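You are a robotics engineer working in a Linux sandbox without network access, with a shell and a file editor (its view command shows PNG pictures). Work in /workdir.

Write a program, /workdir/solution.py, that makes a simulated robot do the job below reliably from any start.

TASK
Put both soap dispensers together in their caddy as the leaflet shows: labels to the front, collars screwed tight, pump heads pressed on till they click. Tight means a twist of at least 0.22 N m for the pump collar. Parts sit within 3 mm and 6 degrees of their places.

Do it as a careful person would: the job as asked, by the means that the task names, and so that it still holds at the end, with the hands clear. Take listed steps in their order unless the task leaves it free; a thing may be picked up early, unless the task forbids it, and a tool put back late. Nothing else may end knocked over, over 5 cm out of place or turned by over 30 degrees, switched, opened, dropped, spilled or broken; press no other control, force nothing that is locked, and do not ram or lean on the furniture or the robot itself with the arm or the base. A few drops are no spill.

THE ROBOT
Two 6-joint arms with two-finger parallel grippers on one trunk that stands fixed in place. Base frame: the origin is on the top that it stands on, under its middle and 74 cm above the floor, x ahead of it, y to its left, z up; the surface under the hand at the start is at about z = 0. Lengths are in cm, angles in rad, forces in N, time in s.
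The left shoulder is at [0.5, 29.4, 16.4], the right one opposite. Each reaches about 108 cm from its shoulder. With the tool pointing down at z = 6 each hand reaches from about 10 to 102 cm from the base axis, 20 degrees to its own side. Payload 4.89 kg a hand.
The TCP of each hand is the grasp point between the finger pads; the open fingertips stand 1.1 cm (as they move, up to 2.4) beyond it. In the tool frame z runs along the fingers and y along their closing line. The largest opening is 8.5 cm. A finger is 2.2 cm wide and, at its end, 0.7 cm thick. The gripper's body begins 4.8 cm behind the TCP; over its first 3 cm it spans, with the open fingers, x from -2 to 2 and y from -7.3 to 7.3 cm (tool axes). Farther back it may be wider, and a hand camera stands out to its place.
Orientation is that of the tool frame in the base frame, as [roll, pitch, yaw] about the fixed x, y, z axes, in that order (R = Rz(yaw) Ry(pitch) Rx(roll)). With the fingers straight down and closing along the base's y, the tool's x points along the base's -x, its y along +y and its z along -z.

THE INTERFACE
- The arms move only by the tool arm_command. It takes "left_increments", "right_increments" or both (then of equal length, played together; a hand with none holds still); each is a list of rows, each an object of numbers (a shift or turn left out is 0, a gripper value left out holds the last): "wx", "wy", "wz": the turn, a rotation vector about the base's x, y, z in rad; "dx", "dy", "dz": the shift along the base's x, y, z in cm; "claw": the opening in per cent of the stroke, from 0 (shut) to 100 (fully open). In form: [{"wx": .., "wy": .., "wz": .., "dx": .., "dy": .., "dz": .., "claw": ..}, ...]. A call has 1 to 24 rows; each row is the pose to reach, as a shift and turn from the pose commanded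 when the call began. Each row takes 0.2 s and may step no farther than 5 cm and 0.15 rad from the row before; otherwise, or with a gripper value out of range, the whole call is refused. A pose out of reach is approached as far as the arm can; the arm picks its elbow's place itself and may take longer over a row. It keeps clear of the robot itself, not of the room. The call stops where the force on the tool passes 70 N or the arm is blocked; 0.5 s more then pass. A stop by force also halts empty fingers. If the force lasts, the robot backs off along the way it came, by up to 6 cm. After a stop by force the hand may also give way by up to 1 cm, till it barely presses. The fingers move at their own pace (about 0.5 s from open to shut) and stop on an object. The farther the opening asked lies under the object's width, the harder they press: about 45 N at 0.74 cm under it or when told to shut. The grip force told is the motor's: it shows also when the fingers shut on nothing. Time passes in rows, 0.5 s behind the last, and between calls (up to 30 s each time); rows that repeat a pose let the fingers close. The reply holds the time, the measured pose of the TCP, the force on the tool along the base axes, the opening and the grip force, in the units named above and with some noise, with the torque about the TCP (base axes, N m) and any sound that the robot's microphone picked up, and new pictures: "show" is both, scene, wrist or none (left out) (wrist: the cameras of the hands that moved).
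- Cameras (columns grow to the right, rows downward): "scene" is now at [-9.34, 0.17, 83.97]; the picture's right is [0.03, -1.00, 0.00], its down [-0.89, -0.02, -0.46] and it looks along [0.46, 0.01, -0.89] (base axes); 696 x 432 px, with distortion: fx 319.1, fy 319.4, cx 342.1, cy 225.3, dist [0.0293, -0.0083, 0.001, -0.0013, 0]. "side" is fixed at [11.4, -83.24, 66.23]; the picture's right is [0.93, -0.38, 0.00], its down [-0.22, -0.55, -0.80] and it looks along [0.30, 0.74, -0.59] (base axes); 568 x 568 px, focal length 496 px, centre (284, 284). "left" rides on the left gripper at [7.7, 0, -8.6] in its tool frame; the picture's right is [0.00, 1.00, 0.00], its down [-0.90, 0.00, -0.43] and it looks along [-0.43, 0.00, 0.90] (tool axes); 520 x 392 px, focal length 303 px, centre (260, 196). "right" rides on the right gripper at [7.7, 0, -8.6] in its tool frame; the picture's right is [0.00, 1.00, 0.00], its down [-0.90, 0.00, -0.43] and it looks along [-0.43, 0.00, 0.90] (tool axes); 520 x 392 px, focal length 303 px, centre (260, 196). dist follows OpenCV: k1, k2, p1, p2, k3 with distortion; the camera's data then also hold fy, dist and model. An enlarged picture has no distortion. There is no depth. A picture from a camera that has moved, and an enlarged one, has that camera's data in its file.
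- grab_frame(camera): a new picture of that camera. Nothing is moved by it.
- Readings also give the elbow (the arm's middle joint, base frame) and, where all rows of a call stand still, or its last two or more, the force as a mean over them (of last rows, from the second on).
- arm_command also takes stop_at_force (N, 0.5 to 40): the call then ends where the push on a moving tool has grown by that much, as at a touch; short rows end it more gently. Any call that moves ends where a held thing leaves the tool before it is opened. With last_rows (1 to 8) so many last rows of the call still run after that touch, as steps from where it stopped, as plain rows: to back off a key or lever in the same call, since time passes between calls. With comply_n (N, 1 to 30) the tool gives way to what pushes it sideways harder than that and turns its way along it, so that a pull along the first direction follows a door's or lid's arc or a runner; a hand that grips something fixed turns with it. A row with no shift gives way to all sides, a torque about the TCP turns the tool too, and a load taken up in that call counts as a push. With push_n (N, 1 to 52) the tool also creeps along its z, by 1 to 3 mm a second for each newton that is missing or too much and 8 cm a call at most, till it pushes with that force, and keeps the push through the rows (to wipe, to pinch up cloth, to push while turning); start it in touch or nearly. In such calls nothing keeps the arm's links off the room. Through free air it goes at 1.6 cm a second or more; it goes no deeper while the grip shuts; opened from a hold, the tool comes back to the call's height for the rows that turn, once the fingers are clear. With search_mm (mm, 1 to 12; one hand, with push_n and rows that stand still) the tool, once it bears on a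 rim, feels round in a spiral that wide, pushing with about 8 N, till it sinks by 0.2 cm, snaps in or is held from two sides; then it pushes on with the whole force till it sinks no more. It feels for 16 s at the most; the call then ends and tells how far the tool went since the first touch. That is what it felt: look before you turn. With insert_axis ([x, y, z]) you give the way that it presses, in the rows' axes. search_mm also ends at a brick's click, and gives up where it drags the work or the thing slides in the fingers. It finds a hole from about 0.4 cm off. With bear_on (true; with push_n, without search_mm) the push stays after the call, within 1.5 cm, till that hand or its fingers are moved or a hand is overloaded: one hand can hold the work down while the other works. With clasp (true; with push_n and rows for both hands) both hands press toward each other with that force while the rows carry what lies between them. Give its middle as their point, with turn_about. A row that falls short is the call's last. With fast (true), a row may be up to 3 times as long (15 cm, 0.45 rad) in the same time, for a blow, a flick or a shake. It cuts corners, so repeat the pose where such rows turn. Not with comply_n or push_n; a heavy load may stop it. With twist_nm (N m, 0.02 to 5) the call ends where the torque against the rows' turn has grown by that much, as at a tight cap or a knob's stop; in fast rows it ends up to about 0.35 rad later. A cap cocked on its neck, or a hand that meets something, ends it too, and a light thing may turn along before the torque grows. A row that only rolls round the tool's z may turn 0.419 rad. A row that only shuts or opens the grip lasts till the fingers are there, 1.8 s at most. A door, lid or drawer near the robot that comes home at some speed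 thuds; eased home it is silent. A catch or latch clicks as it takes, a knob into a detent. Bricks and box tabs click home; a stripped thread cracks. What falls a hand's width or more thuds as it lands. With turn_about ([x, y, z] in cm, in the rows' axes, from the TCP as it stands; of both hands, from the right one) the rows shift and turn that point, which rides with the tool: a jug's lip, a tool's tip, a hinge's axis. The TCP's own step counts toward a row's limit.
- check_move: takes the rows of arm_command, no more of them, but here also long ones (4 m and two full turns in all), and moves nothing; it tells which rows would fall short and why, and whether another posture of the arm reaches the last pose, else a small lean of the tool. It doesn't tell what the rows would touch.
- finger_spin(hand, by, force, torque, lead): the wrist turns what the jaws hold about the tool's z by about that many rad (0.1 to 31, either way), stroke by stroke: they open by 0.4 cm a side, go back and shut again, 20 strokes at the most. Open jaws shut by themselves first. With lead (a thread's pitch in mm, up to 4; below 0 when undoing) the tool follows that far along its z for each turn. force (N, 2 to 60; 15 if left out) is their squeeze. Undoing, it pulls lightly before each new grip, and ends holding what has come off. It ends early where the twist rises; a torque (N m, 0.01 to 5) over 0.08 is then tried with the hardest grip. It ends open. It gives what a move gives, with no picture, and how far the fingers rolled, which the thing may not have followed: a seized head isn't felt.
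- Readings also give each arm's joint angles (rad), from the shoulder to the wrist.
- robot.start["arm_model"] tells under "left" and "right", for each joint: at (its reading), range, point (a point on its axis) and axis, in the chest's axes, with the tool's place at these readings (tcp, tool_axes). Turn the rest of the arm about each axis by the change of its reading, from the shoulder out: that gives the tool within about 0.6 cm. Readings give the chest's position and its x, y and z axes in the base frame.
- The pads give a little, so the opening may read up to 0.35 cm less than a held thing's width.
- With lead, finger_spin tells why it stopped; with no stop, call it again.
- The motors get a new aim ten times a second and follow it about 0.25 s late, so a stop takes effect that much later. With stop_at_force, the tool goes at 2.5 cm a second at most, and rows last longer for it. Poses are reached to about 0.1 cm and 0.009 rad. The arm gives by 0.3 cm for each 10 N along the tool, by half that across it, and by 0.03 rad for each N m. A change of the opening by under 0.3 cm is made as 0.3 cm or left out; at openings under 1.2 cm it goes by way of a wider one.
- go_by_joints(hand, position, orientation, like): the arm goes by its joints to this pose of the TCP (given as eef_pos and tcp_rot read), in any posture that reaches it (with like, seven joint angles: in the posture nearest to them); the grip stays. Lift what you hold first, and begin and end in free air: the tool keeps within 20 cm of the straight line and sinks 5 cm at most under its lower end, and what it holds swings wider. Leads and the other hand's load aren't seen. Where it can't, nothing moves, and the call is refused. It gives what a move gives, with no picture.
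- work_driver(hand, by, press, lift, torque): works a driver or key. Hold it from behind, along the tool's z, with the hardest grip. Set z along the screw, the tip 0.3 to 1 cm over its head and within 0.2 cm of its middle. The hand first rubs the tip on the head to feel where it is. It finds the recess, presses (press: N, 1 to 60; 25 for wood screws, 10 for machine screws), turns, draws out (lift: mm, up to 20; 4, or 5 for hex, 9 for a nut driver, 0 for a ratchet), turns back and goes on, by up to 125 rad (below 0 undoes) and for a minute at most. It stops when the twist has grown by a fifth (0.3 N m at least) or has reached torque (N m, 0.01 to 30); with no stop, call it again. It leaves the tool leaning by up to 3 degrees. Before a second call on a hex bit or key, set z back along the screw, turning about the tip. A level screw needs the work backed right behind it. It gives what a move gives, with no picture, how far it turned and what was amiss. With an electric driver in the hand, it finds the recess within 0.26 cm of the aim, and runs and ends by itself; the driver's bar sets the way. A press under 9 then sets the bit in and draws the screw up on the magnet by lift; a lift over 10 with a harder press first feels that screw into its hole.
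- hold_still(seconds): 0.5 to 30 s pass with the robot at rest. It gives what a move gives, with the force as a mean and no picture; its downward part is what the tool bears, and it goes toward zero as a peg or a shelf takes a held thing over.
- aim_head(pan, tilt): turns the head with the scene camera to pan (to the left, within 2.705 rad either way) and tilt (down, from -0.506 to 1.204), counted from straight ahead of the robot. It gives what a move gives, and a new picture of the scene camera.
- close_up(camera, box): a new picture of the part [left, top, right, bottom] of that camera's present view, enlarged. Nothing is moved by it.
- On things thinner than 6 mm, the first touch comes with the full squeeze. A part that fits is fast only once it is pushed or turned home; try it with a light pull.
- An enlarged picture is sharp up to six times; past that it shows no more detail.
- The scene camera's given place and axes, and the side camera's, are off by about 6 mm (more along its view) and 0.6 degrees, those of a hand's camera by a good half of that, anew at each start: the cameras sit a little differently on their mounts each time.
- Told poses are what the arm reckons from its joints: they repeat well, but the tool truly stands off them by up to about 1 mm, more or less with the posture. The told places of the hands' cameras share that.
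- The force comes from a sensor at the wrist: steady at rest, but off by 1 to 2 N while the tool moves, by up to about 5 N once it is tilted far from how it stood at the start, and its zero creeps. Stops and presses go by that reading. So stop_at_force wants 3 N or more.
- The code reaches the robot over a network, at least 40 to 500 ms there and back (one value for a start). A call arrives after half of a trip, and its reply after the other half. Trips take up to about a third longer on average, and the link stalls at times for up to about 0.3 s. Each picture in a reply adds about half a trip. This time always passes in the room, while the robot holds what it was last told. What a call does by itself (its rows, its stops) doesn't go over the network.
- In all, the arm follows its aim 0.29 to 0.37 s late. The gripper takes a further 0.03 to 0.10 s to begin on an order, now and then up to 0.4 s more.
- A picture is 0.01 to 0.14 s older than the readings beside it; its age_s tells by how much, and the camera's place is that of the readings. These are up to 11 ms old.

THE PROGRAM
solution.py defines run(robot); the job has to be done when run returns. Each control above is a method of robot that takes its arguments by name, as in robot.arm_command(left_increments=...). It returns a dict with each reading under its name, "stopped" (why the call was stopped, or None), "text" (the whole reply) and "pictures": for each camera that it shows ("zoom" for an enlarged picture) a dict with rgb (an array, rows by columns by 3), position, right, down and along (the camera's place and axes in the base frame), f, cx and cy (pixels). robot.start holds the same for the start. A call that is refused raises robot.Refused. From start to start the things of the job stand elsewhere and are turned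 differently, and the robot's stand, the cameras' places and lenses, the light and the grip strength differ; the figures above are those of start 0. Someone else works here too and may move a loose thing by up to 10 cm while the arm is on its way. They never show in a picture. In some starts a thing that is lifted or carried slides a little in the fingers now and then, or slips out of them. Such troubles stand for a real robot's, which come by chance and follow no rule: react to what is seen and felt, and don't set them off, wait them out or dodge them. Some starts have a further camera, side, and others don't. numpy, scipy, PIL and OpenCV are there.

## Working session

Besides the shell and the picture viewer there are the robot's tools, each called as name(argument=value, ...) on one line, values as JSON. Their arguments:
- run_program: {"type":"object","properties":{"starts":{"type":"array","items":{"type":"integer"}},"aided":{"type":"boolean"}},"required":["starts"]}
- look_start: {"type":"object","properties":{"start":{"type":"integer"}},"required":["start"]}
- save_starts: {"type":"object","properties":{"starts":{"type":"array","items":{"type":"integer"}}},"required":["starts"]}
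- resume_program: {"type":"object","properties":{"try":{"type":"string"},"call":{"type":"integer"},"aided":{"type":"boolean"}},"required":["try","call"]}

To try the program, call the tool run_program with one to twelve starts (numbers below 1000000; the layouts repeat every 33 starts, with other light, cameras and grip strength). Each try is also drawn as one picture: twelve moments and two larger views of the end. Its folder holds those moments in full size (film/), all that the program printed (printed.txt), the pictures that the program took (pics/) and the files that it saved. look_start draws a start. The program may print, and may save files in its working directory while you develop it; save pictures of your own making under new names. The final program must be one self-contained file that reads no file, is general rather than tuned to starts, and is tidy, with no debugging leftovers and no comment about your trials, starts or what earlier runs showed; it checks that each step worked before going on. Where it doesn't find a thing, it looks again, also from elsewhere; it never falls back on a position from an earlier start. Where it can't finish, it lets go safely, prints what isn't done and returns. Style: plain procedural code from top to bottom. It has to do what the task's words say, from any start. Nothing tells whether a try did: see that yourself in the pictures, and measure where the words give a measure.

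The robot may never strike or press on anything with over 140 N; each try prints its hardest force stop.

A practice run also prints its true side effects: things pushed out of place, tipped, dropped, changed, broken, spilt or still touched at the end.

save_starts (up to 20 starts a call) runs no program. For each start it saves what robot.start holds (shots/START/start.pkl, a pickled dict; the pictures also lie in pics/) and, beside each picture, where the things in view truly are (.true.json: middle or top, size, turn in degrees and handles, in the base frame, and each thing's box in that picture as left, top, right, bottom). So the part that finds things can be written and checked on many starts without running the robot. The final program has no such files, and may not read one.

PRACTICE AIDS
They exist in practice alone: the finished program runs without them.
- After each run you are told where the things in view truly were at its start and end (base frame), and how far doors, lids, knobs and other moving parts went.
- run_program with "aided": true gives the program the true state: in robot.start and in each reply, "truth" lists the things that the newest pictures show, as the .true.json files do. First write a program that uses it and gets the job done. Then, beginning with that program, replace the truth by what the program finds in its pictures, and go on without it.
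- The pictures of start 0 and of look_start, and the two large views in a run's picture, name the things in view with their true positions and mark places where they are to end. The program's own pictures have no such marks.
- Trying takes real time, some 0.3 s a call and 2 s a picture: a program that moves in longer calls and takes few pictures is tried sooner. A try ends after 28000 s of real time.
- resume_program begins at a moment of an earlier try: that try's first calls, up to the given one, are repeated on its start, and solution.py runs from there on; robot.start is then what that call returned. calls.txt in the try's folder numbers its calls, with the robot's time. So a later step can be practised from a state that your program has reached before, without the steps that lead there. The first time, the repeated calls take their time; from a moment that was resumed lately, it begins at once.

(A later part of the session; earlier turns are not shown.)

```bash
cd /workdir; cat pp.py; ls runs/042_start569; ls runs/042_start569/pics | wc -l; ls runs/042_start569/pics | sed -n 1,12p; sed -n 1,5p runs/042_start569/calls.txt; cat src/f_survey.py
```

```text
"""pp.py run t0 t1 [cols] : the program's pictures between two robot times"""
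import sys,glob,cv2; sys.path.insert(0,'/workdir')
from sheet import sheet
def pics(run):
    calls=[l.split() for l in open(f'runs/{run}/calls.txt')]
    pc=[(int(c[0]),float(c[1])) for c in calls if c[-1] in('close_up','grab_frame')]
    fs=[f for f in sorted(glob.glob(f'runs/{run}/pics/*.png'),key=lambda f:int(f.split('/')[-1].split('_')[0])) if not f.split('/')[-1].startswith('000')]
    return list(zip(pc,fs))
sel=[]; a=sys.argv[1:]
while len(a)>=3:
    run,t0,t1=a[:3]; a=a[3:]
    sel+=[(f'{run[-3:]} c{c} {t:.0f}s',f) for (c,t),f in pics(run) if float(t0)<=t<=float(t1) and ('zoom' in f or len(sys.argv[0])>99)]
cols=int(a[0]) if a else 4; w=1560//cols
ims=[(255*(cv2.imread(f)[::-1,::-1]/255.)**0.7).astype('u1') for _,f in sel]
cv2.imwrite('/workdir/v/a.png',sheet(ims,cols,w,int(w*392/520),[l for l,_ in sel])); print(len(sel))
calls.txt
film
film.png
pics
printed.txt
solution.py
442
000_left.json
000_left.png
000_right.json
000_right.png
000_scene.json
000_scene.png
000_side.json
000_side.png
006_right.json
006_right.png
009_right.json
009_right.png
1 0.4 s check_move
2 3.4 s arm_command
3 3.6 s check_move
4 5.5 s arm_command
5 5.7 s grab_frame


# ---------------------------------------------------------------- surveying the bench

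# Pairs of the camera's place and the point that it looks at.
LOOKOUTS = {'left': [((38, 4), (36, 6)), ((31, 15), (25, 30)), ((45, 24), (34, 44)), ((46, 29), (48, 48)),
                     ((47, 30), (56, 29))],
            'right': [((42, -44), (42, -44)), ((42, -27), (39, -27)), ((46, -20), (56, -20)), ((32, -12), (32, -12))]}
FURTHER_LOOKOUTS = {'left': [((48, 44), (60, 44)), ((42, 46), (42, 48)), ((36, 52), (20, 58)), ((26, 8), (14, 14))],
                    'right': [((26, -14), (14, -16)), ((20, -6), (42, -6)), ((22, -24), (42, -26)),
                              ((47, -36), (58, -36))]}
NEAREST_BOARD = (31, -30, 0)            # the walls are reckoned from the pump board; from here till it is found
STOCK = {'green bottle': 1, 'amber bottle': 1, 'insert': 2, 'head': 2, 'collar': 2, 'seal': 2, 'sleeve': 2}


def is_fitted(thing):
    return any(thing is part for part in fitted_parts())


def loose(*kinds):
    return [thing for thing in of_kind(*kinds) if not is_fitted(thing) and thing is not S.held]


def overview(hand):
    """Wide views of the hand's side of the bench. Further searches take more of them, each time from other places."""
    views = []
    offset = 4 * min(S.searches, 1) * np.array([np.cos(2.4 * S.searches), np.sin(2.4 * S.searches)])
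    for eye, target in LOOKOUTS[hand] + (FURTHER_LOOKOUTS[hand] if S.searches else []):
        pose = camera_at(hand, (*(eye + offset), 46), (*target, 0), X)
        if np.isfinite(effort(hand, pose, WIDEST, all_but(S.held))[0]) and travel(hand, pose):
            views.append(look(hand))
    return views


def fitted_parts():
    return [part for stack in S.stacks.values() for part in stack.values()]


def move_caddy(pose):
    """What is fitted in the caddy moves with it."""
    caddy = of_kind('caddy')[0]
    for part in fitted_parts():
        part.pose = pose @ inverse(caddy.pose) @ part.pose
    caddy.pose = pose


def lenience():
    """Glare may keep a match weak from every side, so each failed survey in a row lets a weaker one do."""
    return 0.85 ** min(S.failed_surveys, 4)


def place_fixture(kind, views):
    """Finds a piece of furniture, or finds it again. True if it shows."""
    known = next(iter(of_kind(kind)), None)
    others, found = all_but(known, *of_kind('unknown')), []
    if known:
        found.append(make_thing(kind, known.pose))
        seen_in = sights(middle_of(known), known.shape.radius + 1.5, views, others)
        fit(found[0], seen_in, LEVEL, 0.2)
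        refit(found[0], seen_in, (1.5, 1.5, 0), LEVEL)
    if not known or found[0].score < 0.25:
        found.append(find_fixture(kind, views, [thing for thing in others if not is_fitted(thing)]))
    best = max(found, key=lambda thing: thing.score)
    shows = best.score > 0.2 * lenience()
    if not known and (shows or kind == 'basket'):
        S.things.append(best)
    elif shows:
        if kind == 'caddy':
            move_caddy(best.pose)
        known.pose = best.pose
    return shows


def calibrate(hand):
    """Measures the hand camera's place on the caddy, seen from above at several wrist angles."""
    for caddy in of_kind('caddy'):
        above, views = frame(caddy.pose[:3, 3]), []
        aside = -9 if hand == 'right' or above[1, 3] > 6 else 9
        for y, z, yaw in ((0, 32, 0), (aside, 26, 0), (0, 22, 0), (0, 22, 90), (0, 22, -90)):
            if travel(hand, above @ frame((0, y, z)) @ turned(Z, yaw) @ DOWNWARD):
                views.append(look(hand, middle_of(caddy), 20))
        others = all_but(caddy, *of_kind('unknown'))
        scores = fit_mount(hand, caddy, sights(middle_of(caddy), 11, views, others)) if len(views) > 3 else [0]
        if min(scores) > max(0.25, 0.7 * max(scores)) * lenience():
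            S.calibrated.add(hand)
        else:
            S.correction[hand] = np.eye(4)


def admit(part):
    """Takes a find for true. If all of its kind are known or another part lies there, it is kept as a spare."""
    is_vacant = room_among(of_kind(*STOCK), core_of(part)[None], 0)[0] > 0.2
    is_wanted = is_vacant and len(of_kind(part.kind)) < STOCK[part.kind]
    (S.things if is_wanted else S.spares).append(part)


def find_stock(views):
    """Finds the parts that aren't known. Doubtful finds come last, lest they hide others.
    A find counts less where one has proved false."""
    doubtful = []
    for kind, total in STOCK.items():
        count = total - len(of_kind(kind))
        found = [part for part in find_parts(kind, views, count) if part.score >= TRACE] if count else []
        for part in found:
            part.score -= 0.05 * sum(old.kind == kind and gap_between(old.pose, part.pose) < 2 for old in S.refuted)
        for part in sorted(found, key=lambda part: -part.score)[:count + 2]:
            if part.score > SURE:
                admit(part)
            else:
                doubtful.append(part)
    for part in sorted(doubtful, key=lambda part: -part.score):
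        admit(part)


def survey():
    """Looks over the whole bench and finds the furniture and the loose parts anew."""
    S.things = all_but(*[part for part in loose(*STOCK) if not is_aloft(part.shape, part.pose)], *of_kind('unknown'))
    if not of_kind('leaflet') or (len(of_kind(*POCKETS)) < 2 and not S.fruitless):
        S.things.append(make_thing('unknown', np.eye(4)))
    S.views, views = [], overview('right')
    if not of_kind('pump board') and place_fixture('pump board', views):
        of_kind('walls')[0].pose = frame(of_kind('pump board')[0].pose[:3, 3])
    views += overview('left')
    for hand in HANDS:
        if hand not in S.calibrated and place_fixture('caddy', views):
            calibrate(hand)
    for kind in FIXTURES:
        place_fixture(kind, views)
    S.searches += 1
    if not views or len(S.calibrated) < 2 or not of_kind('leaflet') or not of_kind('pump board'):
        S.fruitless, S.failed_surveys = True, S.failed_surveys + 1
        raise Setback('the caddy, the pump board or the leaflet was not seen')
    S.things, S.spares, S.views, S.outdated, S.failed_surveys = all_but(*of_kind('unknown')), [], views, False, 0
    find_stock(views)
    for view in views:
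        view.maps.clear()


def next_part(kind, near):
    """The loose part of that kind to go for: one that lies at the given place, or else the one that was seen best.
    A doubtful one will do only after a further search."""
    for _ in range(4):
        spares = [thing for thing in S.spares if thing.kind == kind]
        if spares and not loose(kind):
            S.things.append(spares[0])
            S.spares = [thing for thing in S.spares if thing is not spares[0]]
        best = max(loose(kind), default=None,
                   key=lambda part: part.score - 0.2 * len(part.tried) + (gap_between(part.pose, near) < 4))
        if best and not S.outdated and (best.score > LIKELY or S.searches > 1):
            return best
        survey()
        S.fruitless = True
    raise Setback(f'no {kind} was found')
```

View /workdir/runs/042_start569/film.png

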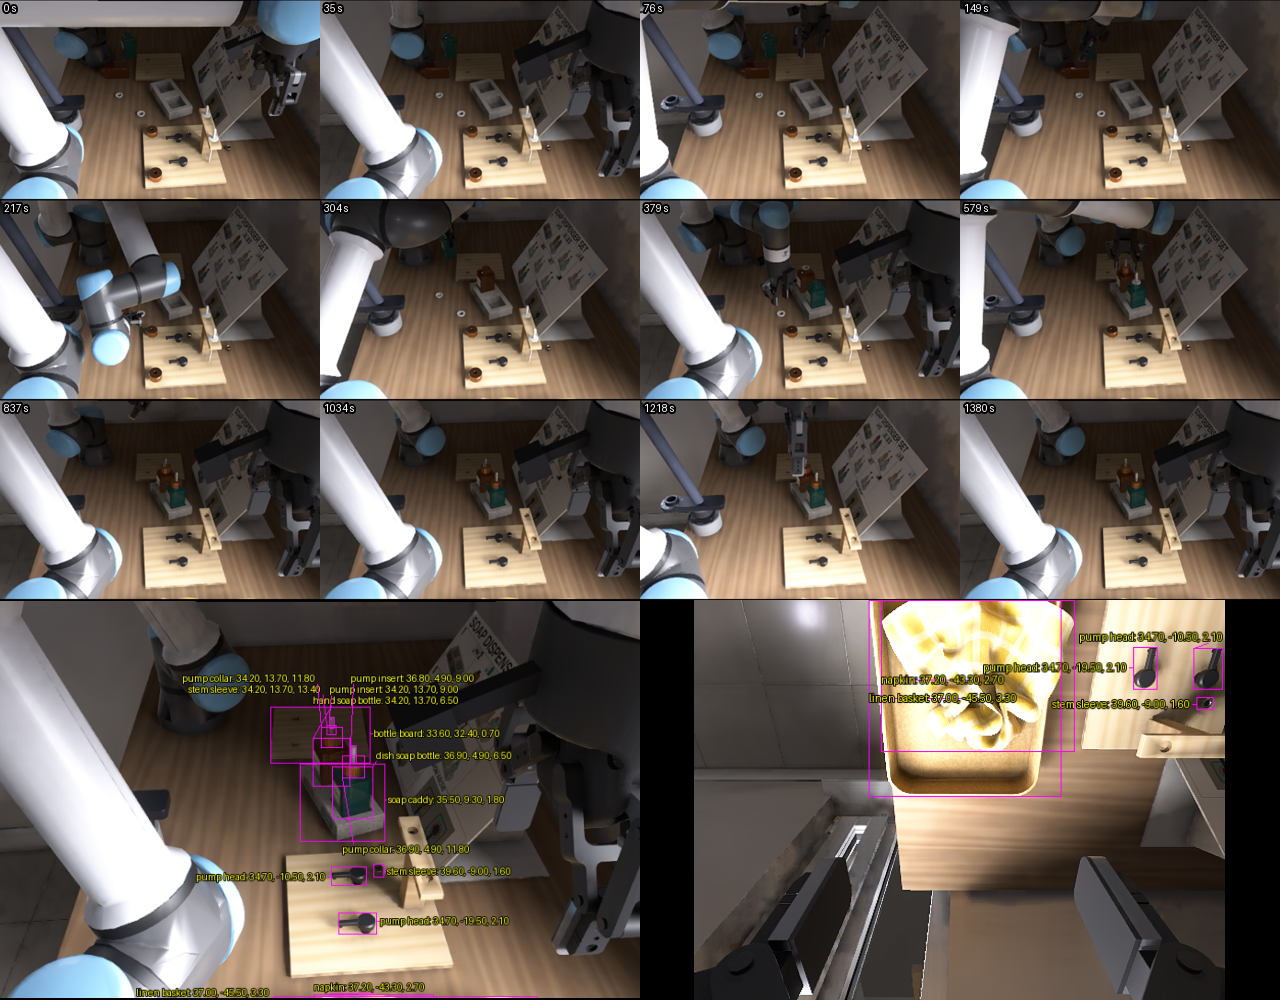

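```bash
cd /workdir; python pp.py 042_start569 790 1400 5; cat src/c_find.py
```

```text
18

# ---------------------------------------------------------------- finding things

FREE = (1, 1, 1, 0.3, 0.3, 0.3)
TIPPING = (1, 1, 0.003, 0.04, 0.04, 0.1)
LEVEL = (1, 1, 0.003, 0.0005, 0.0005, 0.3)
TRACE, LIKELY, SURE = 0.13, 0.22, 0.26  # scores of a match
BOARDS = ('bottle board', 'pump board')
# Where to look for each piece of furniture: the ranges of x and y, and how many degrees it may be turned.
FIXTURES = {'caddy': ((18, 48), (-25, 35), 50),
            'pump board': ((22, 48), (-42, 12), 20),
            'bottle board': ((22, 48), (10, 56), 25),
            'leaflet': ((44, 70), (-20, 32), 20),
            'basket': ((24, 48), (-70, -26), 12)}


def of_kind(*kinds):
    return [thing for thing in S.things if thing.kind in kinds]


def all_but(*things):
    return [other for other in S.things if not any(other is thing for thing in things)]


def sights_of(thing, views, reach=0.5):
    return sights(middle_of(thing), thing.shape.radius + reach, views, all_but(thing))


def depth_in(thing, points):
    """The points' distances from the thing, at the least; below 0 inside it."""
    local = apply(inverse(thing.pose), points)
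    return np.min([(local @ planes[:, :3].T + planes[:, 3]).max(1) for planes in thing.shape.planes], axis=0)


def ground_under(place):
    """The height of what a thing at that place would lie on."""
    for caddy, y in itertools.product(of_kind('caddy'), POCKETS.values()):
        if np.abs(apply(inverse(caddy.pose), place)[:2] - (0, y)).max() < 2.2:
            return CADDY_FLOOR
    for kinds, top in ((['caddy'], CADDY_TOP), (BOARDS, BOARD_TOP)):
        if any(depth_in(thing, [(*place[:2], top - 0.5)])[0] < 0 for thing in of_kind(*kinds)):
            return top
    return 0.0


def grounds_near(place, reach):
    return set(map(ground_under, place + grid((-reach, reach), (-reach, reach), [0])))


def resting(shape, turn, place, ground, seen_in=()):
    """The pose with that turn and its lowest point on the ground.
    Its core is over the place, or in line with it as it is seen."""
    pose = turn.copy()
    pose[:3, 3] = 0
    pose[2, 3] = ground - apply(pose, shape.corners)[:, 2].min()
    ray = sum([unit(eye_pose(view)[:3, 3] - place) for view, _ in seen_in], 0.01 * Z)
    offset = place - apply(pose, shape.core)
    pose[:2, 3] = (offset - ray / ray[2] * offset[2])[:2]
    return pose


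def find_fixture(kind, views, others):
    """Searches the bench for a piece of furniture that faces the robot."""
    shape, (x_range, y_range, yaw_reach) = SHAPES[kind], FIXTURES[kind]
    centre = np.array([np.mean(x_range), np.mean(y_range), 0])
    places = grid(np.arange(*x_range), np.arange(*y_range), [0])
    for other in others:
        places = places[depth_in(other, places + 0.5 * Z) > np.abs(shape.corners[:, :2]).max(0).min() - 3]
    shifts = places - centre
    masks, found = [cover(view, []) for view in views], []
    for yaw in 180 + spread(yaw_reach, 70 / shape.radius):
        pose = frame(centre) @ turned(Z, yaw)
        edge = outline(shape, pose, centre + (-20, 0, 200), [], 60)
        total, weight = np.zeros(len(shifts)), 15
        for view, mask in zip(views, masks):
            pixels, value = support(shape, pose, shifts, view, edge, 0.6)
            shown = sample(mask, pixels)
            total, weight = total + (value * shown).sum(1), weight + shown.sum(1)
        found.append(((total / weight).max(), frame(shifts[(total / weight).argmax()]) @ pose))
    things = [make_thing(kind, pose) for _, pose in sorted(found, key=lambda entry: -entry[0])[:3]]
    return max(things, key=lambda thing: fit(thing, sights(middle_of(thing), shape.radius, views, others), LEVEL, 0.8))


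def blobs(kind, views, count):
    """The places where the kind's colour stands out most from its surroundings on nearly all sides."""
    shape, step = SHAPES[kind], 0.3
    xs, ys = np.arange(2, 72, step), np.arange(-62, 74, step)
    size = 2.0 if kind in POCKETS else min(0.45 * shape.radius, 0.8)
    heights = (2.7, 5.7) if kind in POCKETS else np.add((0.3, 1.3), 0.5 * min(shape.core[2], 2))
    around = np.round(ring(0, 3.5 * size / step, sides=8)[:, :2]).astype(int)
    masks = [cover(view, [thing for thing in S.things if thing.kind not in (*BOARDS, 'walls')]) for view in views]
    found = []
    for z in heights:
        cells = grid(xs, ys, [z]).reshape(len(xs), len(ys), 3)
        total = weight = 0
        for view, mask in zip(views, masks):
            pixels = project(view, cells)
            seen = sample(mask, pixels)
            share = cv2.GaussianBlur(seen, (0, 0), size / step) + 1e-6
            tinted = sample(view.colour, pixels) @ shape.tint
            if kind in POCKETS:                 # labels and other things count as no less than wood
                wood = np.median(view.colour[::8, ::8] @ shape.tint)
                tinted = cv2.morphologyEx(tinted.clip(wood), cv2.MORPH_CLOSE, np.ones((17, 17)))[..., None]
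            value = np.atleast_3d(cv2.GaussianBlur(tinted * seen[..., None], (0, 0), size / step)) / share[..., None]
            known = np.where(share[..., None] > 0.3, value, -9)
            contrasts = np.sort([(value - np.roll(known, offset, (0, 1))).max(2) for offset in around], axis=0)
            share *= seen * (contrasts[3] < 5)
            total, weight = total + share * contrasts[min(int(shape.radius / 1.4), 3)], weight + share
        response = total / (weight + 0.3)
        peaks = (response == cv2.dilate(response, np.ones((int(3 * size / step) | 1,) * 2))) & (response > 0.05)
        found += zip(response[peaks], cells[peaks])
    places = []
    for _, place in sorted(found, key=lambda entry: -entry[0]):
        if all(np.hypot(*(place - other)[:2]) > 2 * size for other in places):
            places.append(place)
    return places[:count]


def attitudes(kind, tilt):
    """Turns in which a thing of that kind may lie at that tilt."""
    if tilt in (0, 180):
        spins = range(0, 90, 15) if kind in POCKETS else range(0, 360, 15) if kind == 'head' else [0]
        return [turned(Z, spin) @ turned(Y, tilt) for spin in spins]
    rolls = (0, 30, 60) if kind in POCKETS else (76, -76) if kind == 'head' and tilt > 45 else [0]
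    headings = range(0, 360, 10 if kind == 'insert' else 30 if tilt < 50 and kind != 'head' else 18)
    return [turned(Z, heading) @ turned(Y, tilt) @ turned(Z, roll) for heading in headings for roll in rolls]


def is_sunk(thing, ground):
    """Whether some of the thing that lies on that ground would be inside a piece of furniture."""
    furniture = [other for other in of_kind(*FIXTURES, 'arm base', 'mast')
                 if (other.kind, ground) != ('caddy', CADDY_FLOOR)]
    return any(depth_in(other, apply(thing.pose, thing.shape.corners)).min() < -0.35 for other in furniture)


def settle(thing, seen_in, reach):
    """Fits the thing freely. A pose in which it rests on the ground is the likelier, most of all if it lies flat."""
    fit(thing, seen_in, FREE, reach)
    if not seen_in or lowest_of(thing) > 5:
        return thing.score
    is_bottle, middle = thing.kind in POCKETS, core_of(thing)
    faces = (-Z, X, -X, Y, -Y) if is_bottle else (-Z, Z)
    down = min((thing.pose[:3, :3] @ face for face in faces), key=lambda normal: normal[2])
    is_flat = angle_between(down, -Z) < (6 if is_bottle else 25)
    turns = [(frame(turn=aligning(down, -Z)) @ thing.pose, LEVEL, 1.0)] * bool(is_flat)
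    is_blurred = thing.kind == 'sleeve' and max(pixels_per_cm(view, middle) for view, _ in seen_in) < 15
    turns += [] if is_bottle else [(thing.pose, TIPPING, 0.7 if is_flat or is_blurred else 0.9)]
    is_hanging = thing.kind == 'insert' and is_flat
    overhang = 0.4 if is_flat else 0.4 + 0.4 * thing.shape.radius
    grounds = (RACK_PLACES[0][2], 2.3) if is_hanging else grounds_near(middle, overhang)
    thing.score *= 0.88 if is_bottle else 0.5
    for (turn, give, trust), ground in itertools.product(turns, grounds):
        rival = make_thing(thing.kind, resting(thing.shape, turn, middle, ground, seen_in))
        if abs(core_of(rival) - middle)[2] < 2 and trust * fit(rival, seen_in, give, 0.5 * reach) > thing.score:
            if is_hanging or not is_sunk(rival, ground):
                thing.pose, thing.score = rival.pose, trust * rival.score
    return thing.score


def identify(kind, place, views, tilts, reach, others, ground=None):
    """The thing of that kind near the place that suits the views best."""
    shape, step = SHAPES[kind], min(0.7, 0.2 * SHAPES[kind].radius)
    shifts, guesses = grid(spread(reach, step), spread(reach, step), [0]), []
    for level in [ground] if ground else grounds_near(place, min(reach, 1.2)):
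        seen_in = sights(np.r_[place[:2], level + shape.middle[2]], shape.radius + reach, views, others)
        for tilt in tilts:
            poses = [resting(shape, turn, place, level, seen_in) for turn in attitudes(kind, tilt)]
            guesses.append((*likeliest(shape, poses, shifts, seen_in, step / 2), seen_in))
    best = max(score for score, _, _ in guesses)
    things = [(make_thing(kind, pose), seen_in) for score, pose, seen_in in guesses if score >= best - 0.25 * abs(best)]
    return max(things, key=lambda entry: settle(*entry, 0.7 * step))[0]


TILTS = {'amber bottle': (0, 18, 40, 62, 90), 'green bottle': (0, 18, 40, 62, 90), 'seal': (0, 45, 135, 180),
         'collar': (0, 30, 90, 180), 'sleeve': (0, 90), 'head': (0, 18, 69, 90, 180), 'insert': (90,)}


def rack_poses():
    return [board.pose @ frame(place) for board in of_kind('pump board') for place in RACK_PLACES]


def racked_insert(pose, views):
    """The insert at that place in the rack. Glare can hide it there, so it stays a guess even where nothing shows."""
    insert = make_thing('insert', pose)
    if fit(insert, sights_of(insert, views), LEVEL, 0.2) <= TRACE:
        insert.pose, insert.score = pose, TRACE
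    return insert


def find_parts(kind, views, count):
    """What may be parts of that kind, the clearest first. Tipped poses are tried where upright ones are too few."""
    reach = 4.2 if kind in POCKETS else 0.35 * SHAPES[kind].radius + 0.3
    racked = [racked_insert(pose, views) for pose in rack_poses() if kind == 'insert']
    if sum(insert.score > TRACE for insert in racked) >= count:
        return sorted(racked, key=lambda thing: -thing.score)
    places = blobs(kind, views, 2 if kind in POCKETS else 7)
    usual_tilts = TILTS[kind] if kind in POCKETS else TILTS[kind][:1]
    found = [identify(kind, place, views, usual_tilts, reach, S.things) for place in places]
    for i in np.argsort([-thing.score for thing in found]):
        if sum(thing.score > 0.3 for thing in found) < count and found[i].score < 0.3 and kind not in POCKETS:
            found[i] = identify(kind, places[i], views, TILTS[kind], reach, S.things)
    return sorted(racked + found, key=lambda thing: -thing.score)


def label_signs(bottle, views):
    """For the bottle's front, left, back and right: above 0 where the label shows, below 0 where the side is bare."""
    signs = np.zeros(4)
    for side in range(4):
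        label = make_thing('label', bottle.pose @ turned(Z, 90 * side))
        points = apply(label.pose, grid([2.7], spread(1.75, 0.9), 6 + spread(1.75, 0.9)))
        shifts = grid([0], spread(0.2, 0.1), spread(0.2, 0.1)) @ label.pose[:3, :3].T
        for view, screens in sights(middle_of(label), label.shape.radius, views, all_but(bottle)):
            eye = eye_pose(view)[:3, 3]
            slant = unit(eye - middle_of(label)) @ label.pose[:3, 0]
            shown = np.mean(in_picture(view, project(view, points)) & ~screened(points, eye, screens).any(1))
            if slant > 0.25 and shown > 0.6:
                score = rate(label.shape, label.pose, shifts, [(view, screens)], 0.05).max()
                signs[side] += (score - 0.38) * slant * pixels_per_cm(view, middle_of(label))
    return signs
```

View /workdir/v/a.png

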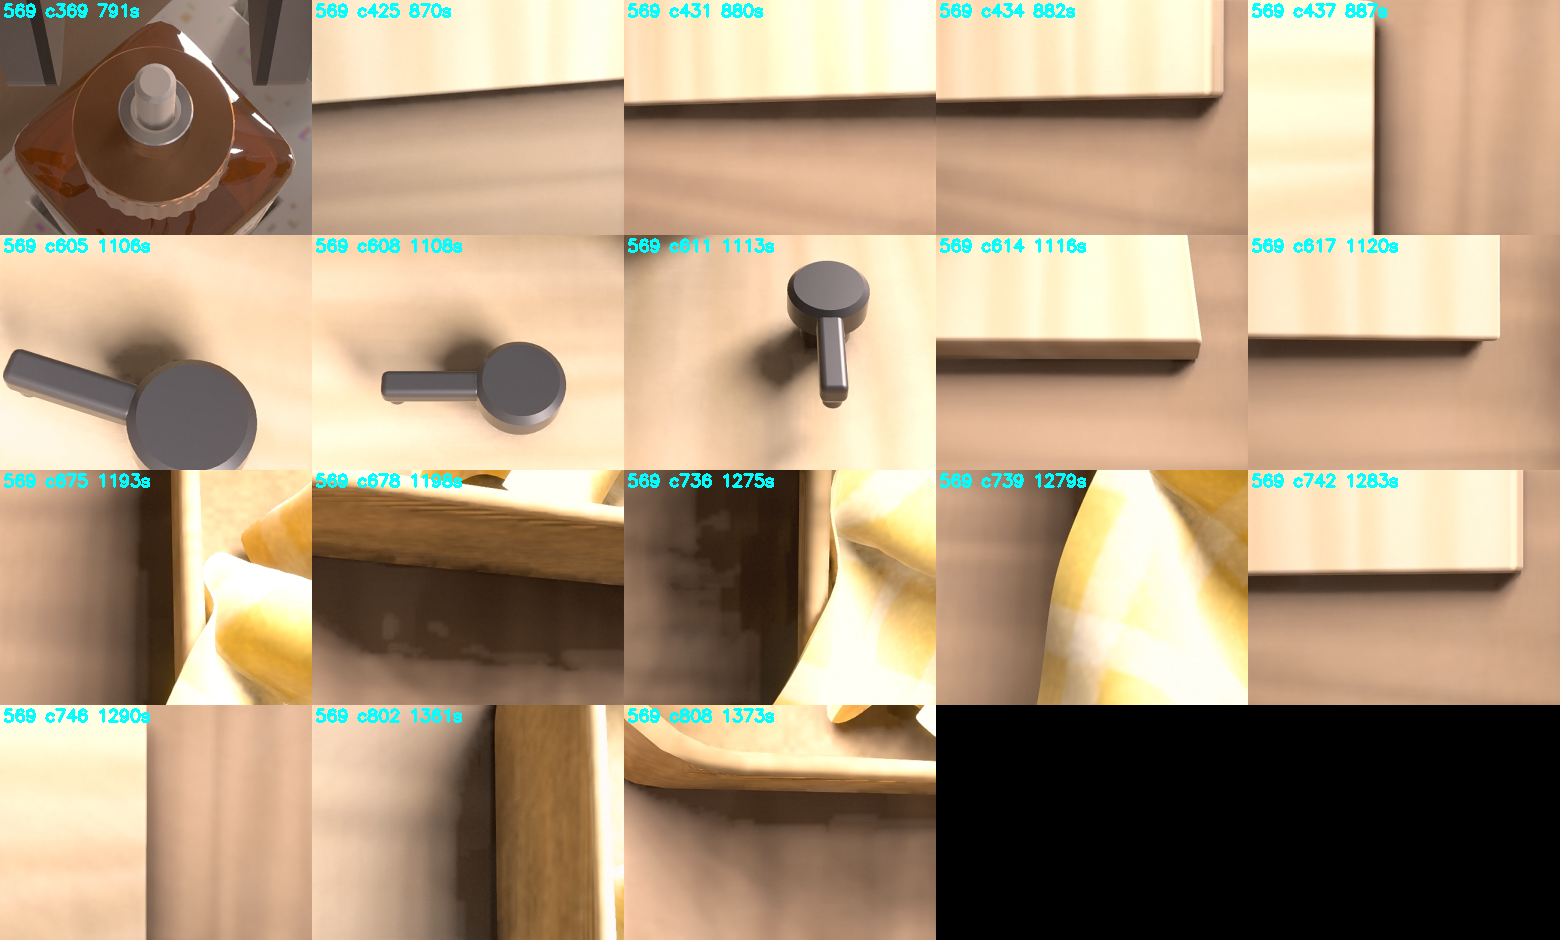

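```bash
cd /workdir; ls runs/042_start569/pics | grep png | tr '\n' ' ' | cut -c1-3000; echo; cat runs/042_start569/pics/006_right.json; ls runs/042_start569/pics | grep zoom | head -3; f=$(ls runs/042_start569/pics/*zoom*.json | head -1); cat $f; cat src/g_handle.py | sed -n 1,210p
```

```text
000_left.png 000_right.png 000_scene.png 000_side.png 006_right.png 009_right.png 012_right.png 016_right.png 022_left.png 026_left.png 029_left.png 032_left.png 036_left.png 040_zoom.png 043_zoom.png 047_zoom.png 050_zoom.png 055_zoom.png 061_zoom.png 065_zoom.png 068_zoom.png 072_zoom.png 077_zoom.png 084_zoom.png 087_zoom.png 091_zoom.png 103_zoom.png 111_zoom.png 126_zoom.png 129_zoom.png 134_zoom.png 140_zoom.png 151_zoom.png 152_zoom.png 157_zoom.png 161_zoom.png 162_zoom.png 166_zoom.png 174_zoom.png 177_zoom.png 181_zoom.png 193_zoom.png 206_zoom.png 207_zoom.png 218_zoom.png 224_zoom.png 234_zoom.png 235_zoom.png 236_zoom.png 240_zoom.png 243_zoom.png 247_zoom.png 256_zoom.png 257_zoom.png 258_zoom.png 265_zoom.png 270_zoom.png 273_zoom.png 283_zoom.png 284_zoom.png 285_zoom.png 292_zoom.png 298_zoom.png 301_zoom.png 310_zoom.png 311_zoom.png 312_zoom.png 320_zoom.png 325_zoom.png 335_zoom.png 336_zoom.png 337_zoom.png 342_zoom.png 357_zoom.png 360_zoom.png 369_zoom.png 370_zoom.png 371_zoom.png 377_zoom.png 392_zoom.png 395_zoom.png 404_zoom.png 405_zoom.png 406_zoom.png 413_zoom.png 417_right.png 420_right.png 423_right.png 426_right.png 429_right.png 432_right.png 435_right.png 438_right.png 443_left.png 446_left.png 449_left.png 452_left.png 455_left.png 458_left.png 461_left.png 464_left.png 468_left.png 471_zoom.png 477_zoom.png 481_zoom.png 484_zoom.png 487_right.png 490_right.png 493_right.png 496_right.png 499_right.png 502_right.png 505_right.png 508_right.png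 513_left.png 516_left.png 519_left.png 522_left.png 525_left.png 528_left.png 532_left.png 535_left.png 538_left.png 543_right.png 546_right.png 549_right.png 552_right.png 555_right.png 558_right.png 561_right.png 565_right.png 570_left.png 573_left.png 576_left.png 579_left.png 582_left.png 585_left.png 588_left.png 591_left.png 594_left.png 600_right.png 603_right.png 606_right.png 609_right.png 612_right.png 615_right.png 618_right.png 621_right.png 626_left.png 629_left.png 632_left.png 635_left.png 638_left.png 641_left.png 644_left.png 647_left.png 650_left.png 656_zoom.png 659_zoom.png 662_zoom.png 665_zoom.png 668_zoom.png 671_right.png 674_right.png 677_right.png 680_right.png 683_right.png 686_right.png 689_right.png 692_right.png 697_left.png 700_left.png 703_left.png 706_left.png 710_left.png 713_left.png 716_left.png 719_left.png 722_left.png 727_zoom.png 730_zoom.png 733_right.png 736_right.png 739_right.png 742_right.png 745_right.png 748_right.png 751_right.png 755_right.png 760_left.png 763_left.png 766_left.png 769_left.png 772_left.png 775_left.png 778_left.png 781_left.png 784_left.png 789_zoom.png 792_zoom.png 796_zoom.png 800_zoom.png 803_right.png 806_right.png 809_right.png 812_right.png 815_right.png 818_right.png 821_right.png 824_right.png 829_left.png 832_left.png 835_left.png 838_left.png 841_left.png 844_left.png 847_left.png 850_left.png 853_left.png 857_zoom.png 863_zoom.png 

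{"position": [42.05, -44.05, 46.0], "right": [-0.0003, 1.0, 0.004], "down": [1.0, 0.0003, -0.0008], "along": [-0.0008, 0.004, -1.0], "f": 302.6, "cx": 260.0, "cy": 196.0, "age_s": 0.135}040_zoom.json
040_zoom.png
043_zoom.json
{"position": [27.68, 9.15, 40.61], "right": [-0.004, 1.0, 0.0015], "down": [0.9029, 0.003, 0.43], "along": [0.43, 0.0032, -0.9028], "f": 749.3, "cx": 257.5, "cy": 385.4, "age_s": 0.11}

# ---------------------------------------------------------------- picking up and setting down

def holding(width, at, bite, squeeze, spins, lean=-1):
    """width: between the pads. at: the frame on the part at whose origin they pinch it.
    bite: how far the fingertips reach past that. squeeze: how far under the width they are told to close.
    spins: the angles about that frame's z at which it can be held.
    lean: how far the tool may lean from that axis when the part is put on its seat."""
    return SimpleNamespace(width=width, at=at, bite=bite, squeeze=squeeze, spins=spins, lean=lean,
                           round=spins is ALL_ROUND)


ALL_ROUND, SQUARE, ANY_LEAN = range(0, 360, 15), range(0, 360, 90), range(-135, 136, 15)
HOLDS = {'amber bottle': holding(5.4, frame(7 * Z), 1.5, 1.0, SQUARE, 30),
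         'green bottle': holding(5.4, frame(7 * Z), 1.5, 1.0, SQUARE, 30),
         'seal': holding(2.78, frame(0.71 * Z), 0.45, 0.55, ALL_ROUND, 15),
         'insert': holding(0.77, frame(11.8 * Z), 1.25, 0.77, ALL_ROUND, 75),
         'collar': holding(3.5, frame(Z), 0.7, 0.7, ALL_ROUND, 15),
         'sleeve': holding(1.5, frame(0.6 * Z), 0.35, 0.6, ALL_ROUND, 15),
         'head': holding(2.6, frame(1.6 * Z), 0.75, 1.0, (0, 180, 25, -25, 155, 205), 15)}
# Further holds, to turn a fallen part over or to get it into the open.
MAKESHIFTS = {**{kind: [holding(2.8, frame(10.8 * Z), 0.8, 0.8, ALL_ROUND)] for kind in POCKETS},
              'seal': [holding(2.1, frame(0.15 * Z), 0.35, 0.55, ALL_ROUND)],
              'insert': [holding(1.5, frame(8.2 * Z), 0.5, 0.7, ALL_ROUND),
                         holding(0.53, frame(5 * Z), 0.4, 0.53, ALL_ROUND)],
              'head': [holding(2.6, frame(1.6 * Z), 0.5, 1.0,
                               [side + spin for side in (90, 270) for spin in (-50, -40, -30, 30, 40, 50)]),
                       holding(1.6, frame(0.5 * Z), 0.5, 0.7, ALL_ROUND),
                       holding(0.78, frame((2.9, 0, 1.65)), 0.5, 0.78, (0, 180))]}


def recognise(part, views):
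    """Finds the part's pose in close views. If it isn't there, it is struck off.
    Of an insert that doesn't show in the rack, the fingers have to tell."""
    guess, is_sure, lowest = make_thing(part.kind, part.pose), part.score > SURE, lowest_of(part)
    settle(part, sights_of(part, views), 0.3)
    if part.score < 0.4 or tilt_of(part.pose) > 1:
        may_have_rolled = part.kind in POCKETS or part.hand
        reach, ground = 3.5 if may_have_rolled else 1.2, lowest if lowest > 5 else None
        rival = identify(part.kind, core_of(part), views, TILTS[part.kind], reach, all_but(part), ground)
        if rival.score > part.score + 0.05:
            part.pose, part.score = rival.pose, rival.score
    is_racked = (part.kind == 'insert' and tilt_of(guess.pose) < 10
                 and any(gap_between(guess.pose, pose) < 0.7 for pose in rack_poses()))
    if part.score < LIKELY and is_racked and not part.tried:
        part.pose, part.score = guess.pose, LIKELY
    elif part.score < (LIKELY if len(views) > 1 else 0.1):
        S.things, S.outdated = all_but(part), S.outdated or is_sure
        S.refuted.append(guess)
        raise Setback(f'the {part.kind} is not where it was seen')


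def face_label(bottle, views):
    """Turns the bottle's frame so that its front is the side likeliest to bear the label. True if that is certain."""
    signs = label_signs(bottle, views)
    bottle.pose = bottle.pose @ turned(Z, 90 * np.argmax(signs + (0.1, 0, 0, 0)))
    return signs.max() > 0.8 or np.sort(signs)[-2] < -0.8


def is_blocked(hand, poses, part):
    """For each tool pose, whether the arm itself or some thing stands between the hand's camera and the part."""
    lines = np.linspace(middle_of(part), (poses @ S.mount[hand])[:, :3, 3], 16, axis=1)[:, 1:]
    centres, radii, link = body_of(hand, poses, postures(hand, poses)[0], WIDEST)
    from_arm = room_between(lines, 0.5, centres[:, link < 4], radii[link < 4])
    return np.minimum(from_arm, room_among(all_but(part), lines, 0)).min(1) < 0


def inspect(part):
    """Looks at the part from two sides for its pose, and at a bottle from a third if its label is still in doubt."""
    views, is_bottle = [], part.kind in POCKETS
    ways = [turned(Z, heading)[:3, :3] @ turned(Y, slope)[:3, 2] for heading in range(0, 360, 30) for slope in (25, 40)]
    for count in (1, 2, 3):
        middle, radius = middle_of(part), part.shape.radius
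        sides = np.flatnonzero(np.abs(label_signs(part, S.views + views)) < 0.8) if is_bottle else []
        gains = [sum(way @ (part.pose @ turned(Z, 90 * side))[:3, 0] > 0.35 for side in sides)
                 + min([angle_between(way, eye_pose(view)[:3, 3] - middle) for view in views] + [45]) / 10
                 for way in ways]
        poses = np.array([camera_at('left', middle + (20 + 2 * radius) * way, middle, down)
                          for way in ways for down in (X, Y, -Y, -X)])
        penalties = [8 * is_blocked(hand, poses, part) - np.repeat(gains, 4) for hand in HANDS]
        hand, _ = reach_one(HANDS, poses, penalties)
        views.append(look(hand, middle, 2.5 * radius + 5))
        if count > 1:
            recognise(part, views)
            if not is_bottle or face_label(part, views):
                break
    return views


def grips_on(part, hold, leans):
    """Tool poses that hold the part, each with its lean from the part's axis and how far off their best place the
    pads are."""
    pose, grips = part.pose @ hold.at, []
    if hold.round and 1 < tilt_of(pose) < 179:
        pose = pose @ turned(Z, np.degrees(np.arctan2(pose[2, 1], pose[2, 0])))
    for lean in leans:
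        nominal = turned(Y, lean) @ DOWNWARD @ frame((hold.bite - fingertip(hold.width)) * Z)
        if part.kind in POCKETS:
            lowers, backs = ((0, 2.4, 4.8), (0, 1.2)) if abs(lean) > 60 else ([0], [0])
            shifts = [(frame(-lower * Z) @ nominal @ frame(-back * Z), lower / 3 + 2 * back)
                      for lower in lowers for back in backs]
        else:
            is_ring = part.kind in ('seal', 'sleeve')
            asides = (0, -0.45, 0.45, -0.88, 0.88) if lean else (0, -0.55, 0.55) if is_ring else [0]
            backs = np.arange(0, hold.bite - 0.15, 0.25) if lean else [0]
            shifts = [(nominal @ frame((aside, 0, -back)), np.hypot(aside, 1.5 * back))
                      for aside in asides for back in backs]
        spins = np.array([pose @ turned(Z, spin) for spin in hold.spins])
        grips += [(tool, lean, off) for shifted, off in shifts for tool in spins @ shifted if tool[2, 2] < -0.35]
    return grips


def plan_grasps(part, seat, hold, leans):
    """Ways to take the part by that hold at those leans from its axis.
    Along its axis alone, they have to suit its seat too."""
    grips, others, plans = grips_on(part, hold, leans), all_but(part), []
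    for play_room in () if not grips else (2.0, 1.0) if part.kind in POCKETS else (1.4, 0.7):
        gap, (tools, lean, off) = hold.width + play_room, map(np.array, zip(*grips))
        free = (tool_room(tools, gap, S.things) > SNUG) & (tool_room(tools, hold.width + 0.4, S.things) > SNUG)
        tools, lean, off = tools[free], lean[free], off[free]
        if not free.any():
            continue
        hovers = tools @ frame(-(9 if part.kind in POCKETS else 6) * Z)
        crowded = (2 * (1.2 - tool_room(frame(Z) @ tools, gap, others)).clip(0)
                   + 6 * (0.3 - tool_room(tools, gap, others)).clip(0))
        slope = np.degrees(np.arccos(-tools[:, 2, 2].clip(-1, 1)))
        hidden = 3 * (lean > 0) * (part.kind == 'insert')       # it would point away from the camera
        cost = crowded + hidden + 2 * off - play_room + (slope / 30) ** 2 + (lean / 30) ** 2
        detour = 7 - 1.5 * tool_room(inverse(part.pose) @ tools, gap, []).clip(-3, 0)
        for tried in part.tried:
            cost += 3 * (np.abs(tools[:, :3, 1] @ tried[:3, 1]) > 0.9)
        for hand in HANDS:
            strain = (effort(hand, tools, gap, others) + effort(hand, hovers, gap, S.things)) / 2
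            total = cost + strain + 0.5 * (hand != S.busy)
            onward = np.where(np.abs(lean) <= hold.lean, 0, np.inf)
            if not hold.round:
                seated = seat @ inverse(part.pose) @ tools
                onward += effort(hand, seated, hold.width + 1.5, all_but(part, *of_kind('caddy'))) / 2
            total += np.minimum(onward, detour) if len(leans) > 1 else onward
            plans += [SimpleNamespace(cost=total[i], hand=hand, tool=tools[i], hover=hovers[i], gap=gap, hold=hold,
                                      direct=np.isfinite(onward[i]),
                                      at_hand=is_near(tool_pose(hand), hovers[i], 3, 0.4))
                      for i in np.flatnonzero(np.isfinite(total))]
    return plans


def hover_over(part, seat, choices, loyalty):
    """Takes a hand over the part for the best grip that it can get to. Choices of hold and leans that give none are
    struck off. loyalty: how much worse a grip may be over which a hand stands already."""
    while choices:
        tried = []
        for plan in sorted(plan_grasps(part, seat, *choices[0]), key=lambda plan: plan.cost - loyalty * plan.at_hand):
            is_new = not any(plan.hand == other.hand and is_near(plan.tool, other.tool, 9, 0.4) for other in tried)
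            if is_new and len(tried) < 20:
                if travel(plan.hand, plan.hover, plan.gap, [plan.tool]):
                    return plan
                tried.append(plan)
        choices.pop(0)
    part.tried.append(np.eye(4))
    raise Setback(f'the {part.kind} cannot be reached')


def take_hold(hand, part, hold):
    """Closes the fingers on the part and checks that they have it."""
    set_gap(hand, hold.width - hold.squeeze)
    if abs(gap_of(hand) - hold.width + 0.1) > 0.3:
        raise Setback(f'the fingers missed the {part.kind}')
    part.hand, part.gap, part.grip = hand, gap_of(hand), inverse(tool_pose(hand)) @ part.pose
    S.held = part


def grasp(part, seat):
    """Looks closely and takes hold of the part; it is held direct if that grip will do for putting it on its seat."""
    views = inspect(part) if part.kind in POCKETS or tilt_of(part.pose) > 1 or part.tried else []
    holds = [HOLDS[part.kind], *MAKESHIFTS.get(part.kind, [])]
    choices = [(holds[0], [0])] + [(hold, ANY_LEAN) for hold in holds]
    for count in range(4):
        plan = hover_over(part, seat, choices, 1.5 * count ** 2)
        is_hidden = is_blocked(plan.hand, plan.hover[None], part)[0]
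        if (count and plan.at_hand) or (is_hidden and views):
            break
        if is_hidden:
            views = inspect(part)
            continue
        views.append(look(plan.hand, middle_of(part), 2 * part.shape.radius + 3.5))
        if score_of(part, sights_of(part, views[-1:])) < 0.12:
            views = views[-1:]
        recognise(part, views)
        if part.score < LIKELY:
            views = inspect(part)
        elif part.kind in POCKETS:
            face_label(part, views)
    else:
        raise Setback(f'the pose of the {part.kind} stays unclear')
    part.tried.append(plan.tool)
    feel(plan.hand, plan.hover, plan.tool, 8, 0.5)
    if gap_between(tool_pose(plan.hand), plan.tool) > 0.25:
        raise Setback(f'the fingers met something on their way to the {part.kind}')
    take_hold(plan.hand, part, plan.hold)
    part.tried, part.direct, S.fruitless = [], plan.direct, False


def lift(part):
    """Lifts the part off its peg or out of its rack, then draws back the way that the hand came."""
    upright = tilt_of(part.pose) < 10
    rise(part.hand, 13 if upright and part.kind == 'insert' else 3.2 if upright and part.kind in POCKETS else 1)
    glide(part.hand, tool_pose(part.hand) @ frame(-4 * Z), 2.5)
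```

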